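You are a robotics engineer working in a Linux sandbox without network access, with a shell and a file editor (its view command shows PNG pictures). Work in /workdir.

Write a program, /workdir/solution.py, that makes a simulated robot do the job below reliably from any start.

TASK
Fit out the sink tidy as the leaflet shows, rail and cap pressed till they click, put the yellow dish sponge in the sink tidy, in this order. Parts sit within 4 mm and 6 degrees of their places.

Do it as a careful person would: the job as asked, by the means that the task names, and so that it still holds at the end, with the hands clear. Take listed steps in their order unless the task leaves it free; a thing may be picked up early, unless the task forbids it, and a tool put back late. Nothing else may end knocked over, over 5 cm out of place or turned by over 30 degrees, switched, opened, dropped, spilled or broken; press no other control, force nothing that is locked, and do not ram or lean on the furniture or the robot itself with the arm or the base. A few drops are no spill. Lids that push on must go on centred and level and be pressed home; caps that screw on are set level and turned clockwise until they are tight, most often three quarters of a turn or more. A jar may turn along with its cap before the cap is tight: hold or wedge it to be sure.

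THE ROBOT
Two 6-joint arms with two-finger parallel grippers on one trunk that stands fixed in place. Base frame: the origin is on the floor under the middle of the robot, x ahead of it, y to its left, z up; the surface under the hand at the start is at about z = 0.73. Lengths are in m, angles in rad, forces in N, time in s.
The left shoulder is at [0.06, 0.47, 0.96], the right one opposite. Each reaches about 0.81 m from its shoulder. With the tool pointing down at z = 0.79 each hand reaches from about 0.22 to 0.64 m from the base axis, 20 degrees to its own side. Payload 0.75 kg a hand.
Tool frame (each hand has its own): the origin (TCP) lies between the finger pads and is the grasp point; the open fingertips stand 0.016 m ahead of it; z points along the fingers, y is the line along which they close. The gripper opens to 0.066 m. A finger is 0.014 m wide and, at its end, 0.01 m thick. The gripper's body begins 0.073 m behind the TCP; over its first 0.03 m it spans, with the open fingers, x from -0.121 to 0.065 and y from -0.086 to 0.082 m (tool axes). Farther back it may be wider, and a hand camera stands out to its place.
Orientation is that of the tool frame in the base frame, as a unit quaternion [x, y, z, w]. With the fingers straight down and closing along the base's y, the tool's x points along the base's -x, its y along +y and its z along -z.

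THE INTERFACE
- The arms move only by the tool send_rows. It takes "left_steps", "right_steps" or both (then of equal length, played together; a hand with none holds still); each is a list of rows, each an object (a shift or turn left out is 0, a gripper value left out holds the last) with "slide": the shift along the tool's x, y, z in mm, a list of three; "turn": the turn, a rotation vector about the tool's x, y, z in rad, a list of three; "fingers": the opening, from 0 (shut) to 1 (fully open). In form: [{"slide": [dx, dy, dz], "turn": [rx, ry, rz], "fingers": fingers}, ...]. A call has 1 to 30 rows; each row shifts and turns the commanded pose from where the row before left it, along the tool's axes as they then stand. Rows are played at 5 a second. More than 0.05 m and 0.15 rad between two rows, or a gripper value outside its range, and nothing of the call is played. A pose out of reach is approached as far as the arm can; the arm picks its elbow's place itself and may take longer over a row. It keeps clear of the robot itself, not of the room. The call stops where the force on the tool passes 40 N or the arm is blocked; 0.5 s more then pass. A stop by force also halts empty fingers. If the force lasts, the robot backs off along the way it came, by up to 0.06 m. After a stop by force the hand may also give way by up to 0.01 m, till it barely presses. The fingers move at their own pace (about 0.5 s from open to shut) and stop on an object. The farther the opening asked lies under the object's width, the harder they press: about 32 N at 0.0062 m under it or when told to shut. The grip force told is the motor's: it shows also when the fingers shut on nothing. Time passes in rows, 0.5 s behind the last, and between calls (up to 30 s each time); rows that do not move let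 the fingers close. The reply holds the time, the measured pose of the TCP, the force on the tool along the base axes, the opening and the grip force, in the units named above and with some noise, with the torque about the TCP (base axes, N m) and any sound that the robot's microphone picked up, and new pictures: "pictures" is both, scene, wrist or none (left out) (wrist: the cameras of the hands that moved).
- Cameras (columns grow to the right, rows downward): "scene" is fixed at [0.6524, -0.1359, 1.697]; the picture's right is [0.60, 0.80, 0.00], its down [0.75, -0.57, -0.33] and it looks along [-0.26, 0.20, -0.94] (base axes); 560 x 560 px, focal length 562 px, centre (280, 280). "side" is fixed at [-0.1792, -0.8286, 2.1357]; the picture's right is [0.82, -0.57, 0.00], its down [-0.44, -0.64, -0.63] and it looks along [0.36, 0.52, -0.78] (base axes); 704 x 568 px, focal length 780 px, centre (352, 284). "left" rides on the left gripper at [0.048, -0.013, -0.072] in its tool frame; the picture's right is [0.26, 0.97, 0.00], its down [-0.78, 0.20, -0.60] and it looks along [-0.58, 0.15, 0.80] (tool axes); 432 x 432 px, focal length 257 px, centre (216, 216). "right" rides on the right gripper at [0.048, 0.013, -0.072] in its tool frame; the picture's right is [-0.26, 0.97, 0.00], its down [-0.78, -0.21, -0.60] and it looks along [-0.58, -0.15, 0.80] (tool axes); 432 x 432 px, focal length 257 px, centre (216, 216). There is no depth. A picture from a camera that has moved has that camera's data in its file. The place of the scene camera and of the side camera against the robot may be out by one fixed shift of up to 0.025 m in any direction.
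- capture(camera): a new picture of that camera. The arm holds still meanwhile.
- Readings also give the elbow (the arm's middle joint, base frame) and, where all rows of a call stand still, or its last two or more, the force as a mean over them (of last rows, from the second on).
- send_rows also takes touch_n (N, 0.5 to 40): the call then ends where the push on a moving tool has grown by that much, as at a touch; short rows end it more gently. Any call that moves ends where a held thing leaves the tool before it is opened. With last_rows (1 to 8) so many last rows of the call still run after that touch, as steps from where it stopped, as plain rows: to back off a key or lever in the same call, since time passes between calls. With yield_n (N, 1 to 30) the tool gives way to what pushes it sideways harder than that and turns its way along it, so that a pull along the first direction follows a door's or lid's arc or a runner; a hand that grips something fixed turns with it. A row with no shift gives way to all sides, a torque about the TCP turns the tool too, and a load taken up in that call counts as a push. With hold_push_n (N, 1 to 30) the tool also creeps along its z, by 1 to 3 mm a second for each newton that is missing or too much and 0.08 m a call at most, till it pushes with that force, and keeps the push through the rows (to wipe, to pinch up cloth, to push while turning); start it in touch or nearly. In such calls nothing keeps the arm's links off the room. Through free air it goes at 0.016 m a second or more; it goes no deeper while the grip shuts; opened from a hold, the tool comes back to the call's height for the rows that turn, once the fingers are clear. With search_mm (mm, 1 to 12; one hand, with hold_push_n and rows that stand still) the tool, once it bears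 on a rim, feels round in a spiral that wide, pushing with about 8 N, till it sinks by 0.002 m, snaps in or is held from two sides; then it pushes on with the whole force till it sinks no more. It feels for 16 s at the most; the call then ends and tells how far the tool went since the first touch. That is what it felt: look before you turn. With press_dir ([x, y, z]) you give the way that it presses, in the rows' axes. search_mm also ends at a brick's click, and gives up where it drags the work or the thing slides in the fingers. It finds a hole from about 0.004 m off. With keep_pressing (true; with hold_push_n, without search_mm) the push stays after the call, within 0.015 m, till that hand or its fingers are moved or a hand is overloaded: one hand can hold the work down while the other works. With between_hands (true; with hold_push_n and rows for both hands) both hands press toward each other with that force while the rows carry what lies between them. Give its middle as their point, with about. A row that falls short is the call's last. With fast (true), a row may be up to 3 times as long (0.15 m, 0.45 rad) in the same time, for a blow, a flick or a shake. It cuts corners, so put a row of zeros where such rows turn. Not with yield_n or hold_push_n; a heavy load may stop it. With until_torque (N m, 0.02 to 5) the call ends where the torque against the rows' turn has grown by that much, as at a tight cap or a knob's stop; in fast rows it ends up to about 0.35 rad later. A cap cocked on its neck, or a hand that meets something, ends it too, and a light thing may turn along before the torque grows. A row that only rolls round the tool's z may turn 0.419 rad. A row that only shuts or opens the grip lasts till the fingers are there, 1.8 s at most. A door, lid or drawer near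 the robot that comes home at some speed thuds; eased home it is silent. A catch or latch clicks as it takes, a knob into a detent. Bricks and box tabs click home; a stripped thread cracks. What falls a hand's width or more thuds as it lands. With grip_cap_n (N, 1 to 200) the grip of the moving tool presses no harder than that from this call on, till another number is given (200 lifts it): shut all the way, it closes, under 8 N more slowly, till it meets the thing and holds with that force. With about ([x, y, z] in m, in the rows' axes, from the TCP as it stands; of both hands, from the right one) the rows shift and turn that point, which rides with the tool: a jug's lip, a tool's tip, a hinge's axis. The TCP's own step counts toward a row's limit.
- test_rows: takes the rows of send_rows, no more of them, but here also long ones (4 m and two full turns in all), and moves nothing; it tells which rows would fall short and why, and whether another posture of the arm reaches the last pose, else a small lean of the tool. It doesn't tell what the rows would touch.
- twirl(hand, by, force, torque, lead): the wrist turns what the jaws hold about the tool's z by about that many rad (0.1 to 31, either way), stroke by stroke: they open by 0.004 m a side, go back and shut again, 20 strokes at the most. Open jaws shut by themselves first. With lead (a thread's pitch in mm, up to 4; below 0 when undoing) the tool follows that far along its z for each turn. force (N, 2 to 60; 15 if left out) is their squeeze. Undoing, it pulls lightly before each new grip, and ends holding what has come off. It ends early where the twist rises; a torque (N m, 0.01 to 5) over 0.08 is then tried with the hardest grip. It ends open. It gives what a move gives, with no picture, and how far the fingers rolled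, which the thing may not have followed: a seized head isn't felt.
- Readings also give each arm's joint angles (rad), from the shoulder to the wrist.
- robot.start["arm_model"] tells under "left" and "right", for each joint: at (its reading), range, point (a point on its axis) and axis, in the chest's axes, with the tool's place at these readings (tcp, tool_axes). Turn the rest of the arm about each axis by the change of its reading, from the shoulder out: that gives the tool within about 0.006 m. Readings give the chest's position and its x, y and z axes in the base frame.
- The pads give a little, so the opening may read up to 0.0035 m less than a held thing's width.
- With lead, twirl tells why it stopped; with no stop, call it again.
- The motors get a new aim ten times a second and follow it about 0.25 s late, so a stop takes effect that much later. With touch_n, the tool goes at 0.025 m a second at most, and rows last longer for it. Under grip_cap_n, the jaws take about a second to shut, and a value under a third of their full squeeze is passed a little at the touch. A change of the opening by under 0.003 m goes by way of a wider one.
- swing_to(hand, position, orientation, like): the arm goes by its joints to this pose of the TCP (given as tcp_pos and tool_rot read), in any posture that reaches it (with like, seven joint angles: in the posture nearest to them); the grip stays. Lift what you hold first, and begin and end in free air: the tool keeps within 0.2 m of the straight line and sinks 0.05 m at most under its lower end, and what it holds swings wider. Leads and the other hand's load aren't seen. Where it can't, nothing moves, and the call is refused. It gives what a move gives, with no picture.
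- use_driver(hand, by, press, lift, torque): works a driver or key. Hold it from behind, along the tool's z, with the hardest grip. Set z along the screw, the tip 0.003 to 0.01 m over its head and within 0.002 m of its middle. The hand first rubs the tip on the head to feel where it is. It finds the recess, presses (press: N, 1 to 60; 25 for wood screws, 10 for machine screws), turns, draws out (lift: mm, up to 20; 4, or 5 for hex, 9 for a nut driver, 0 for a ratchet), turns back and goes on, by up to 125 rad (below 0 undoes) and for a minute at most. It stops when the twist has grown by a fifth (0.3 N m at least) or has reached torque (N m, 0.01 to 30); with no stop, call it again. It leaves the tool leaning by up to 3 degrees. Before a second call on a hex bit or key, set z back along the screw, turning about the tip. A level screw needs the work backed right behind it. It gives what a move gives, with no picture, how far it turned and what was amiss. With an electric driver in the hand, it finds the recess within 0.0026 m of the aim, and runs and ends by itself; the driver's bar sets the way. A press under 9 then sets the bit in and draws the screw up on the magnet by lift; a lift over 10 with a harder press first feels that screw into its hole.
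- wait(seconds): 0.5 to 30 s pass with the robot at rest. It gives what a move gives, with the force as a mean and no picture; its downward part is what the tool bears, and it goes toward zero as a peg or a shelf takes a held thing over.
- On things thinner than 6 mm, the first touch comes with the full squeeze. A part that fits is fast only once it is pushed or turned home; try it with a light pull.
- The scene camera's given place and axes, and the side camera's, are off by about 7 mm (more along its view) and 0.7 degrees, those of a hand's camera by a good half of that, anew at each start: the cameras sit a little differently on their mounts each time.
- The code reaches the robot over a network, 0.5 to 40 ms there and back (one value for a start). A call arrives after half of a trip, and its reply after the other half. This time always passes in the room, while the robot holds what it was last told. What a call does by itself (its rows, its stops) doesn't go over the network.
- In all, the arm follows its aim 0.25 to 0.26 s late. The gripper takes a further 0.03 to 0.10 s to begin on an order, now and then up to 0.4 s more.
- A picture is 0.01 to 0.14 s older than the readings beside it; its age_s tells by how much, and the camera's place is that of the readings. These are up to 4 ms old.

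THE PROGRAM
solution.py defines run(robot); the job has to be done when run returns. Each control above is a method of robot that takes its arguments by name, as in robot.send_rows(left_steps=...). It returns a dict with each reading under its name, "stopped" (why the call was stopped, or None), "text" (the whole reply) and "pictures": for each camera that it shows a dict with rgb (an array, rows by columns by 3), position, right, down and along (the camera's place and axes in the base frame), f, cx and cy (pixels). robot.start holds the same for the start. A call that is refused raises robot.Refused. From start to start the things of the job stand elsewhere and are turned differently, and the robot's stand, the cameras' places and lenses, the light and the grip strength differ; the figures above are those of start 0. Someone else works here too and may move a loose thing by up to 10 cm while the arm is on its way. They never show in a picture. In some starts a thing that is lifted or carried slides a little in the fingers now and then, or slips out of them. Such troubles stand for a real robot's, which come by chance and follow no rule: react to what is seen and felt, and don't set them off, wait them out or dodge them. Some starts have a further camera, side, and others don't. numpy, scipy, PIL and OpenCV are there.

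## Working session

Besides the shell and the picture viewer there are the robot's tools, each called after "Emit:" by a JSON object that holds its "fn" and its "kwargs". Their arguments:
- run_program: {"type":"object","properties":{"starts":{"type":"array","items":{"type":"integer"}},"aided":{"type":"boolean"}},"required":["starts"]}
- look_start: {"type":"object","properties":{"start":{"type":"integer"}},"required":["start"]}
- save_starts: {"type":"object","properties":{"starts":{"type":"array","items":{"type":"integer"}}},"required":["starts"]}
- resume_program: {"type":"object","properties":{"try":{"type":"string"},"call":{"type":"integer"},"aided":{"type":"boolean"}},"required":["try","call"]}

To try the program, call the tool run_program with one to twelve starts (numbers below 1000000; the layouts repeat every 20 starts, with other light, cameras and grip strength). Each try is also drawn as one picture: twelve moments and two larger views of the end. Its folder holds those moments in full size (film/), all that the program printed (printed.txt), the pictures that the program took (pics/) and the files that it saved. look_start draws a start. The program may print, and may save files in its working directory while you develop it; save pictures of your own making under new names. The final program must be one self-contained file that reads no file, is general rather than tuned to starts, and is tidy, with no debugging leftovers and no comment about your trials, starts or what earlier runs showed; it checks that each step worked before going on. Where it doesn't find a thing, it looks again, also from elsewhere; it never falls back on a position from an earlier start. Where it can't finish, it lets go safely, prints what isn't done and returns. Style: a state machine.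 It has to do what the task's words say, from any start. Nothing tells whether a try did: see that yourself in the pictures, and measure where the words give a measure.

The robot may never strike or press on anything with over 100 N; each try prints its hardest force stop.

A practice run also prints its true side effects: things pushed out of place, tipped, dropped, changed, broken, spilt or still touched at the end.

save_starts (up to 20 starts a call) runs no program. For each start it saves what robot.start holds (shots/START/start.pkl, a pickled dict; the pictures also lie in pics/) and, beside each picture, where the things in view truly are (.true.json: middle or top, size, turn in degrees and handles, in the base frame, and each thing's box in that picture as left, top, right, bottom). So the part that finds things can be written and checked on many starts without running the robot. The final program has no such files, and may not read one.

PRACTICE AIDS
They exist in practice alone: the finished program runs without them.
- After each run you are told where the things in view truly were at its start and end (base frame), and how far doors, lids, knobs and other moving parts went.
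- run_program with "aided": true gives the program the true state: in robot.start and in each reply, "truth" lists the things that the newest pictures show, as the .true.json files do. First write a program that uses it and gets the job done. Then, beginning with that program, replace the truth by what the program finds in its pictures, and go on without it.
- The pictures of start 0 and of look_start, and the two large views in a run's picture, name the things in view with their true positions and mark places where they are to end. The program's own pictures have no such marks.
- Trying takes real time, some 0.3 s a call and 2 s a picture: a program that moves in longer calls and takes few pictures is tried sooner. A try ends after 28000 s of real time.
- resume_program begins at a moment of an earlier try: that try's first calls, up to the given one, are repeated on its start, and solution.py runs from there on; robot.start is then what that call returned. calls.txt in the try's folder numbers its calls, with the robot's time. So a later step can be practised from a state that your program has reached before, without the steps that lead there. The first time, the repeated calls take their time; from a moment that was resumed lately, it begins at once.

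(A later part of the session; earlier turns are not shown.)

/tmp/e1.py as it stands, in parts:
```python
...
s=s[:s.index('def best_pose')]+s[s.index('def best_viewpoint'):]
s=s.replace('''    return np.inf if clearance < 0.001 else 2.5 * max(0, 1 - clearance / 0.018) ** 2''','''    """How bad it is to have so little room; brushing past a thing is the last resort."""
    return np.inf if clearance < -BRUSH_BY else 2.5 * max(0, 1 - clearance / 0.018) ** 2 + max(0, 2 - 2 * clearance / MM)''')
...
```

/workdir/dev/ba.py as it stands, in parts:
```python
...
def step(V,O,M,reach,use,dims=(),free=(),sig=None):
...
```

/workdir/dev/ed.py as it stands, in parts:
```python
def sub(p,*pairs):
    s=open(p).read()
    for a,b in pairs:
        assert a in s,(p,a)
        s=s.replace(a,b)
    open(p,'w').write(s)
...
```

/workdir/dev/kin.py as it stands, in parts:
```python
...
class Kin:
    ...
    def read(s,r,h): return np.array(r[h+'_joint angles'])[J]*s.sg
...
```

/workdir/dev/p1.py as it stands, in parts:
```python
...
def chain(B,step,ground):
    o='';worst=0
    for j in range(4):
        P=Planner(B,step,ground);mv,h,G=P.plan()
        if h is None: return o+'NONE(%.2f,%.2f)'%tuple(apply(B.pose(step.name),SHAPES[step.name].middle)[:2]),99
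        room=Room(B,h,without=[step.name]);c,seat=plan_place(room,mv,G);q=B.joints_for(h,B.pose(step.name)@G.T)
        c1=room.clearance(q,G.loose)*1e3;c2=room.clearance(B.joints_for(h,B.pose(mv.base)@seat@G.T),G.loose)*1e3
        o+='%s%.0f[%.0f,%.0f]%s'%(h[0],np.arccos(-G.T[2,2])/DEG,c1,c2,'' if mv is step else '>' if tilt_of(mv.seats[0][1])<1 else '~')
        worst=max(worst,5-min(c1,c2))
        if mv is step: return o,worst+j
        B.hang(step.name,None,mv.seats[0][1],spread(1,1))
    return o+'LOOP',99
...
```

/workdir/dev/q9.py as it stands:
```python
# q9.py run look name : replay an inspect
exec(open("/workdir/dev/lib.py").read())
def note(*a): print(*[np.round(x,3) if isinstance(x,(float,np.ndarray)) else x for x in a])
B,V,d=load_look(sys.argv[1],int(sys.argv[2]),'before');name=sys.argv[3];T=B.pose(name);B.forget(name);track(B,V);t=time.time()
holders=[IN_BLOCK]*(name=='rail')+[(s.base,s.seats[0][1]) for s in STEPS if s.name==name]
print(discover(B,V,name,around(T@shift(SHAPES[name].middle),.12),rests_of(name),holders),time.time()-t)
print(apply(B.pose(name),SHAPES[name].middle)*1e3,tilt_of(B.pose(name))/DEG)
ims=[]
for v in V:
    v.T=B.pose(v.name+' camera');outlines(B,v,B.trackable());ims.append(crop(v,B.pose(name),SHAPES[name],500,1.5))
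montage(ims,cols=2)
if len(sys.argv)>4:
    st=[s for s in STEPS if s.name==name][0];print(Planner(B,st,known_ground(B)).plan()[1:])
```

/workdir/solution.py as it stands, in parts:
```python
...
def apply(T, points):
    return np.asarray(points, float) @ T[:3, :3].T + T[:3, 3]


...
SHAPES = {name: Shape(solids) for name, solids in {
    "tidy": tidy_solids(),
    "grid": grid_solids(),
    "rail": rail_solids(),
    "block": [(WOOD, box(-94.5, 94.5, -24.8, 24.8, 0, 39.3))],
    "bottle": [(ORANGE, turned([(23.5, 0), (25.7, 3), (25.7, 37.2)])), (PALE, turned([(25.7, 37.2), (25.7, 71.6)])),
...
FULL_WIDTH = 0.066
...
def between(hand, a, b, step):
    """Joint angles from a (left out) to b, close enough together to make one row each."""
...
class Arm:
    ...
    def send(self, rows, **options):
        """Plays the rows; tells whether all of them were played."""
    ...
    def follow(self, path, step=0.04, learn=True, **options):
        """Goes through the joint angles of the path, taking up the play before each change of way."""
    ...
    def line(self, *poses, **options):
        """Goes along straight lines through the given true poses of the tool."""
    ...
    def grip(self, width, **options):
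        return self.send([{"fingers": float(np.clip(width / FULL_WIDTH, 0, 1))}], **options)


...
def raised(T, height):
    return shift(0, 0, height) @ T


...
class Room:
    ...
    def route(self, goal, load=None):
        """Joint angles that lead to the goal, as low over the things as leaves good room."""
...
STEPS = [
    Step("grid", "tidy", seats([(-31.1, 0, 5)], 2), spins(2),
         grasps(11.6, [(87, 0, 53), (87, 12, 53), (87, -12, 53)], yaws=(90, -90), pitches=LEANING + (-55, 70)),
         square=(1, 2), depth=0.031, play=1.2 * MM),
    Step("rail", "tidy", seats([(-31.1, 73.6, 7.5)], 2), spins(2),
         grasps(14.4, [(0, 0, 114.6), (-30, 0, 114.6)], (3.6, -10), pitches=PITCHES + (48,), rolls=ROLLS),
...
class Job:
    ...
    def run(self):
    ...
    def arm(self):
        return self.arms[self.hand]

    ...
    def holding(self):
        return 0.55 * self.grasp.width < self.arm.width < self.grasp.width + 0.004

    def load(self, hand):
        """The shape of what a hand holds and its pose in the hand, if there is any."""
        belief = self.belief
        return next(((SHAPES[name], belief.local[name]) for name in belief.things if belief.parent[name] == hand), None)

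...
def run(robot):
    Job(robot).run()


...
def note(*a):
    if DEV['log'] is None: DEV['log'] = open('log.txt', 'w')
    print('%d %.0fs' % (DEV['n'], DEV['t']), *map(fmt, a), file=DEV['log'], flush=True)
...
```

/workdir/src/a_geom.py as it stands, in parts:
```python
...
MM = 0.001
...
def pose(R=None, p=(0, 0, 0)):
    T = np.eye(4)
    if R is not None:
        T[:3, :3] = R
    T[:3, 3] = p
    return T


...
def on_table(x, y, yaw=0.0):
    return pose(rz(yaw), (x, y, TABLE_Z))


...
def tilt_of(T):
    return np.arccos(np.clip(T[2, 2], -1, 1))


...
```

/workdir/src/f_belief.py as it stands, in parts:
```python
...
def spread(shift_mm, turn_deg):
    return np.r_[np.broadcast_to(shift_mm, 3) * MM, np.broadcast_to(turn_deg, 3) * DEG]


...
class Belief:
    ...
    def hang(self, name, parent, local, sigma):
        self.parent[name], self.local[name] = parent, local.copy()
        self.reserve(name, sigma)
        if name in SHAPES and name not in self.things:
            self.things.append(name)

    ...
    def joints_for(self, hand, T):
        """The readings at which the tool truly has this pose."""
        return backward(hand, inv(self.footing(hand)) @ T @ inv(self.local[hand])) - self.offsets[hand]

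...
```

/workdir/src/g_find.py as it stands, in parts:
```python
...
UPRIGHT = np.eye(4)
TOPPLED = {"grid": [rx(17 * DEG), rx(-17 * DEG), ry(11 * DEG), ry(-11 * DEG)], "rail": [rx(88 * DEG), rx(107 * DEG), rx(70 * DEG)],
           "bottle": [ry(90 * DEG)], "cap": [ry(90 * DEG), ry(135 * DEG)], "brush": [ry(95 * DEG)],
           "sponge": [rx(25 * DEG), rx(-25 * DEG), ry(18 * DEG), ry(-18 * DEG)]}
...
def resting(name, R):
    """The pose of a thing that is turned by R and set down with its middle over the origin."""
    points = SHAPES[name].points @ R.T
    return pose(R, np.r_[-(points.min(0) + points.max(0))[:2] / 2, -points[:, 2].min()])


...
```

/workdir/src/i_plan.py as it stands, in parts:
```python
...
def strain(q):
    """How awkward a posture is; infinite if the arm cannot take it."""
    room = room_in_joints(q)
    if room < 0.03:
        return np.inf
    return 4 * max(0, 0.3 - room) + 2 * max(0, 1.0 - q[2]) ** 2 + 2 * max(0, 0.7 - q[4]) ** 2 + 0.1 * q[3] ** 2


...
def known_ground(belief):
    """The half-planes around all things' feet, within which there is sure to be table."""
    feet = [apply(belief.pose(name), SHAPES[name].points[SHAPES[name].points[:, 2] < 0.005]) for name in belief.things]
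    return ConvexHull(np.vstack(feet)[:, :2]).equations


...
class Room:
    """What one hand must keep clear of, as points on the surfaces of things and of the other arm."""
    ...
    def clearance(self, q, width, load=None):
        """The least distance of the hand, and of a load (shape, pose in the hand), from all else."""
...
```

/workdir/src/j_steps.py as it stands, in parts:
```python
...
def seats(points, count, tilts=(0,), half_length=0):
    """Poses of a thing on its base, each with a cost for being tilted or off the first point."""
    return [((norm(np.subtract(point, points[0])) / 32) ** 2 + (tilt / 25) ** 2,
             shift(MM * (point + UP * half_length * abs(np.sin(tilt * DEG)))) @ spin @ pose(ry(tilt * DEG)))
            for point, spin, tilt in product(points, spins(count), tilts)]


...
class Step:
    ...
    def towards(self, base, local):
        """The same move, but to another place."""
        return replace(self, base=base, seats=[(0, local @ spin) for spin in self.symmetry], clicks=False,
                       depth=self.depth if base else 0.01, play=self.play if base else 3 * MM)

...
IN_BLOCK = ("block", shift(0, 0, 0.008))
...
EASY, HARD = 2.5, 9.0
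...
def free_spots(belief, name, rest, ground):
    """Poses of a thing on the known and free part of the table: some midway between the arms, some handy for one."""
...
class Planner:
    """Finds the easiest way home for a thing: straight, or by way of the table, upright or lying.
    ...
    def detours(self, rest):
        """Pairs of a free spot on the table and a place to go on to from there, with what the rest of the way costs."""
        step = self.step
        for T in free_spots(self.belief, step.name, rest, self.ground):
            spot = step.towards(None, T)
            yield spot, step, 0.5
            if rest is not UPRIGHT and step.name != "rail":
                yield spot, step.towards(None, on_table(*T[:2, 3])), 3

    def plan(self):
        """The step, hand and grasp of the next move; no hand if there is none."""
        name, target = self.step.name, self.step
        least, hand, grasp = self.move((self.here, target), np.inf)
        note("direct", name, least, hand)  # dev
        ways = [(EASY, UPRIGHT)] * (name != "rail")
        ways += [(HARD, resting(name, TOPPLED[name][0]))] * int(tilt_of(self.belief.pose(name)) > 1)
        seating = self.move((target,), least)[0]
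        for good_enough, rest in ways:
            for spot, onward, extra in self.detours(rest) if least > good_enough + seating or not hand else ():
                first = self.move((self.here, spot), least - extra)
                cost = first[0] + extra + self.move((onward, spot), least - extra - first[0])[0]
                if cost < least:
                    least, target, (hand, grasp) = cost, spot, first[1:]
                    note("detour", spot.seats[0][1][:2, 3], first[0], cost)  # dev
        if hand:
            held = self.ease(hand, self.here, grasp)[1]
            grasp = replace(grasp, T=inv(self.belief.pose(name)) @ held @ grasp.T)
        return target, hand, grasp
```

View /workdir/v/m.png

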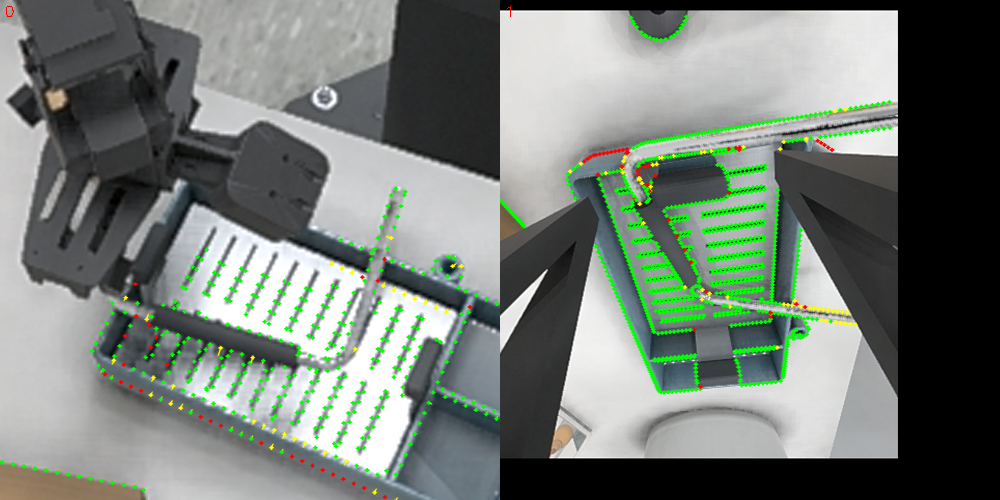

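```bash
cd /workdir && cat >> dev/q9.py <<'E'
if len(sys.argv)>4:
    P=Planner(B,st,known_ground(B));print(B.pose(name))
    for c0,g,h in P.grasps:
        c,seat=P.ease(h,P.here,g)
        if c<np.inf:
            T=seat@g.T;q=B.joints_for(h,T)
            print(h,'g %.1f'%g.cost,g.T[:3,3]/MM,'z in thing',g.T[:3,2],'cost %.1f'%c,'z',T[:3,2],'strain %.1f'%strain(q),'clear %.1f'%(Room(B,h,[name]).clearance(q,g.loose)/MM),'seat %.1f'%P.ease(h,st,g)[0])
    print(len(list(P.detours(resting(name,TOPPLED[name][0])))))
E
./py dev/q9.py 022_start34 54 rail p | tail -40
```

```text
right g 8.0 [  1.8   -3.1  114.93] z in thing [ 0.5  -0.86  0.09] cost 11.1 z [-0.29  0.3  -0.91] strain 0.6 clear -3.1 seat inf
right g 8.1 [ -7.43   6.59 115.76] z in thing [ 0.74 -0.66 -0.12] cost 7.6 z [-0.43  0.58 -0.69] strain 0.8 clear -0.2 seat inf
right g 8.3 [  2.31  -2.74 114.89] z in thing [ 0.64 -0.76  0.08] cost 10.9 z [-0.28  0.46 -0.84] strain 0.4 clear -3.1 seat inf
right g 8.5 [-29.37  -3.53 114.97] z in thing [ 0.17 -0.98  0.1 ] cost 7.9 z [-0.29 -0.04 -0.96] strain 1.0 clear 0.0 seat inf
right g 8.5 [  5.    -8.65 114.9 ] z in thing [-0.5   0.87 -0.03] cost 3.6 z [-0.4   0.3  -0.87] strain 0.8 clear 3.0 seat inf
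right g 8.5 [ -5.     8.65 114.9 ] z in thing [ 0.5  -0.87 -0.03] cost 3.6 z [-0.4   0.3  -0.87] strain 0.9 clear 3.0 seat inf
right g 8.6 [-28.77  -3.36 114.95] z in thing [ 0.34 -0.93  0.1 ] cost 12.1 z [-0.3   0.13 -0.95] strain 0.6 clear -3.8 seat inf
right g 8.7 [  2.68  -2.4  114.85] z in thing [ 0.74 -0.67  0.07] cost 10.8 z [-0.26  0.58 -0.77] strain 0.4 clear -3.0 seat inf
right g 8.8 [ -6.43   7.66 114.87] z in thing [ 0.64 -0.77 -0.03] cost 4.9 z [-0.38  0.46 -0.8 ] strain 0.6 clear 1.7 seat inf
right g 8.9 [  0.63  -3.44 115.46] z in thing [ 0.17 -0.96  0.24] cost 11.7 z [-0.16 -0.04 -0.99] strain 0.9 clear -3.3 seat inf
right g 8.9 [ -0.93   3.37 115.44] z in thing [-0.26  0.94  0.23] cost 10.9 z [-0.16  0.05 -0.99] strain 0.6 clear -2.9 seat inf
right g 9.0 [  1.23  -3.28 115.42] z in thing [ 0.34 -0.91  0.23] cost 10.7 z [-0.17  0.14 -0.98] strain 0.5 clear -2.9 seat inf
right g 9.2 [ -7.43   6.69 114.83] z in thing [ 0.74 -0.67 -0.02] cost 11.4 z [-0.35  0.58 -0.74] strain 0.5 clear -3.3 seat inf
right g 9.3 [ -1.8    3.03 115.35] z in thing [-0.5   0.84  0.21] cost 10.3 z [-0.17  0.31 -0.94] strain 0.2 clear -2.8 seat inf
right g 9.3 [  1.8   -3.03 115.35] z in thing [ 0.5  -0.84  0.21] cost 10.4 z [-0.17  0.31 -0.94] strain 0.3 clear -2.8 seat inf
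right g 9.3 [-35.     8.65 114.9 ] z in thing [ 0.5  -0.87 -0.03] cost 10.4 z [-0.4   0.3  -0.87] strain 0.6 clear -2.5 seat inf
right g 9.4 [ -3.42   9.35 113.62] z in thing [ 0.34 -0.93  0.1 ] cost 2.2 z [-0.3   0.13 -0.95] strain 0.9 clear 4.7 seat inf
right g 9.6 [  2.31  -2.68 115.27] z in thing [ 0.64 -0.74  0.19] cost 10.4 z [-0.18  0.47 -0.87] strain 0.2 clear -2.9 seat inf
right g 9.7 [  5.    -8.61 113.69] z in thing [-0.5   0.86  0.09] cost 1.7 z [-0.29  0.3  -0.91] strain 0.4 clear 5.2 seat inf
right g 9.7 [ -5.     8.61 113.69] z in thing [ 0.5  -0.86  0.09] cost 1.9 z [-0.29  0.3  -0.91] strain 0.5 clear 4.7 seat inf
right g 9.7 [-30.    -3.49 115.47] z in thing [ 0.   -0.97  0.24] cost 6.9 z [-0.14 -0.21 -0.97] strain 1.0 clear 0.9 seat inf
right g 9.8 [-29.37  -3.44 115.46] z in thing [ 0.17 -0.96  0.24] cost 7.7 z [-0.16 -0.04 -0.99] strain 0.5 clear -0.6 seat inf
right g 9.8 [-30.93   3.37 115.44] z in thing [-0.26  0.94  0.23] cost 12.8 z [-0.16  0.05 -0.99] strain 1.1 clear -4.0 seat inf
right g 10.0 [  2.68  -2.34 115.18] z in thing [ 0.74 -0.65  0.16] cost 12.0 z [-0.17  0.59 -0.79] strain 0.2 clear -3.3 seat inf
right g 10.0 [ -6.43   7.62 113.8 ] z in thing [ 0.64 -0.76  0.08] cost 4.0 z [-0.28  0.46 -0.84] strain 0.3 clear 2.2 seat inf
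right g 10.3 [-33.42   9.35 113.62] z in thing [ 0.34 -0.93  0.1 ] cost 5.9 z [-0.3   0.13 -0.95] strain 0.5 clear 0.8 seat inf
right g 10.5 [-25.    -8.61 113.69] z in thing [-0.5   0.86  0.09] cost 5.9 z [-0.29  0.3  -0.91] strain 0.7 clear 1.1 seat inf
right g 10.5 [-35.     8.61 113.69] z in thing [ 0.5  -0.86  0.09] cost 12.7 z [-0.29  0.3  -0.91] strain 0.2 clear -4.5 seat inf
right g 10.6 [ -1.74   9.56 112.22] z in thing [ 0.17 -0.96  0.24] cost 1.6 z [-0.16 -0.04 -0.99] strain 0.9 clear 8.5 seat inf
right g 10.6 [  2.59  -9.37 112.26] z in thing [-0.26  0.94  0.23] cost 1.2 z [-0.16  0.05 -0.99] strain 0.5 clear 8.5 seat inf
right g 10.7 [ -3.42   9.12 112.33] z in thing [ 0.34 -0.91  0.23] cost 1.3 z [-0.17  0.14 -0.98] strain 0.4 clear 7.5 seat inf
right g 11.0 [  5.   -8.4 112.5] z in thing [-0.5   0.84  0.21] cost 1.1 z [-0.17  0.31 -0.94] strain 0.1 clear 6.5 seat inf
right g 11.0 [ -5.    8.4 112.5] z in thing [ 0.5  -0.84  0.21] cost 1.2 z [-0.17  0.31 -0.94] strain 0.2 clear 6.5 seat inf
right g 11.3 [ -6.43   7.43 112.75] z in thing [ 0.64 -0.74  0.19] cost 6.8 z [-0.18  0.47 -0.87] strain 0.1 clear -0.2 seat inf
right g 11.5 [-31.74   9.56 112.22] z in thing [ 0.17 -0.96  0.24] cost 2.9 z [-0.16 -0.04 -0.99] strain 0.4 clear 3.2 seat inf
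right g 11.5 [-27.41  -9.37 112.26] z in thing [-0.26  0.94  0.23] cost 3.7 z [-0.16  0.05 -0.99] strain 1.0 clear 3.0 seat inf
right g 11.6 [-33.42   9.12 112.33] z in thing [ 0.34 -0.91  0.23] cost 8.4 z [-0.17  0.14 -0.98] strain 0.1 clear -1.4 seat inf
right g 11.9 [-25.   -8.4 112.5] z in thing [-0.5   0.84  0.21] cost 4.6 z [-0.17  0.31 -0.94] strain 0.4 clear 1.8 seat inf
right g 11.9 [-35.    8.4 112.5] z in thing [ 0.5  -0.84  0.21] cost 10.6 z [-0.17  0.31 -0.94] strain 0.0 clear -3.2 seat inf
8
```

```bash
cd /workdir && python3 - <<'E'
exec(open('dev/ed.py').read())
sub('src/j_steps.py',('''        step = self.step
        for T in free_spots(self.belief, step.name, rest, self.ground):
            spot = step.towards(None, T)
            yield spot, step, 0.5
            if rest is not UPRIGHT and step.name != "rail":
                yield spot, step.towards(None, on_table(*T[:2, 3])), 3
''','''        step = self.step
        block = [step.towards(*IN_BLOCK)] * ("block" in self.belief.things) if step.name == "rail" else None
        if step.name == "rail" and rest is UPRIGHT:
            yield from ((spot, step, 0.5) for spot in block)
            return
        for T in free_spots(self.belief, step.name, rest, self.ground):
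            spot = step.towards(None, T)
            yield spot, step, 0.5
            if rest is not UPRIGHT:
                stands = block if step.name == "rail" else [step.towards(None, on_table(*T[:2, 3]))]
                yield from ((spot, stand, 3) for stand in stands)
'''),
('''        ways = [(EASY, UPRIGHT)] * (name != "rail")
        ways += [(HARD, resting(name, TOPPLED[name][0]))] * int(tilt_of(self.belief.pose(name)) > 1)
''','''        ways = [(EASY, UPRIGHT)] + [(HARD, resting(name, TOPPLED[name][0]))] * int(tilt_of(self.belief.pose(name)) > 1)
'''))
sub('dev/p1.py',("B.hang(step.name,None,mv.seats[0][1],spread(1,1))","B.hang(step.name,mv.base,mv.seats[0][1],spread(1,1))"))
E
./py dev/q9.py 022_start34 54 rail p | grep -v "^right\|^left" | tail; (MOVE=rail REST=0 N=2 ./py dev/p1.py > /tmp/p_rail0.txt 2>&1 &) ; sleep 420; cat /tmp/p_rail0.txt
```

```text
  guess rail None scene 0.791 [ 0.38 -0.07  0.78] 112.827 338 0.731
True 29.172924518585205
[382.06 -70.11 777.45] 112.82726067908187
direct rail inf None
(None, None)
[[-0.11  0.37  0.92  0.33]
 [ 0.98  0.22  0.02 -0.07]
 [-0.19  0.9  -0.39  0.8 ]
 [ 0.    0.    0.    1.  ]]
16
0 9s NONE(0.61,-0.14) | NONE(0.61,-0.14)
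2 27s r80[1,10] | r80[-1,10]
1 50s r80[-1,15] | r80[-1,15]
3 13s NONE(0.70,-0.29) | NONE(0.68,-0.26)
4 9s NONE(0.69,-0.21) | NONE(0.68,-0.22)
6 13s NONE(0.52,-0.29) | NONE(0.70,-0.24)
5 24s r81[-4,6]>r47[38,45] | NONE(0.75,-0.18)
7 13s NONE(0.62,-0.22) | NONE(0.63,-0.23)
9 12s - | NONE(0.67,-0.31)
10 20s r88[-0,9]>r25[45,50] | r88[-0,9]>r25[45,50]
8 52s r80[-1,12] | r80[-1,12]
11 8s - | -
12 11s NONE(0.68,-0.36) | NONE(0.68,-0.36)
13 13s NONE(0.58,-0.29) | NONE(0.58,-0.26)
14 7s - | -
15 14s NONE(0.64,-0.32) | NONE(0.64,-0.32)
16 10s NONE(0.67,-0.33) | NONE(0.66,-0.34)
18 12s NONE(0.55,-0.08) | NONE(0.55,-0.08)
17 22s r80[-3,6] | r88[-2,18]>r20[50,50]
19 8s - | -
```

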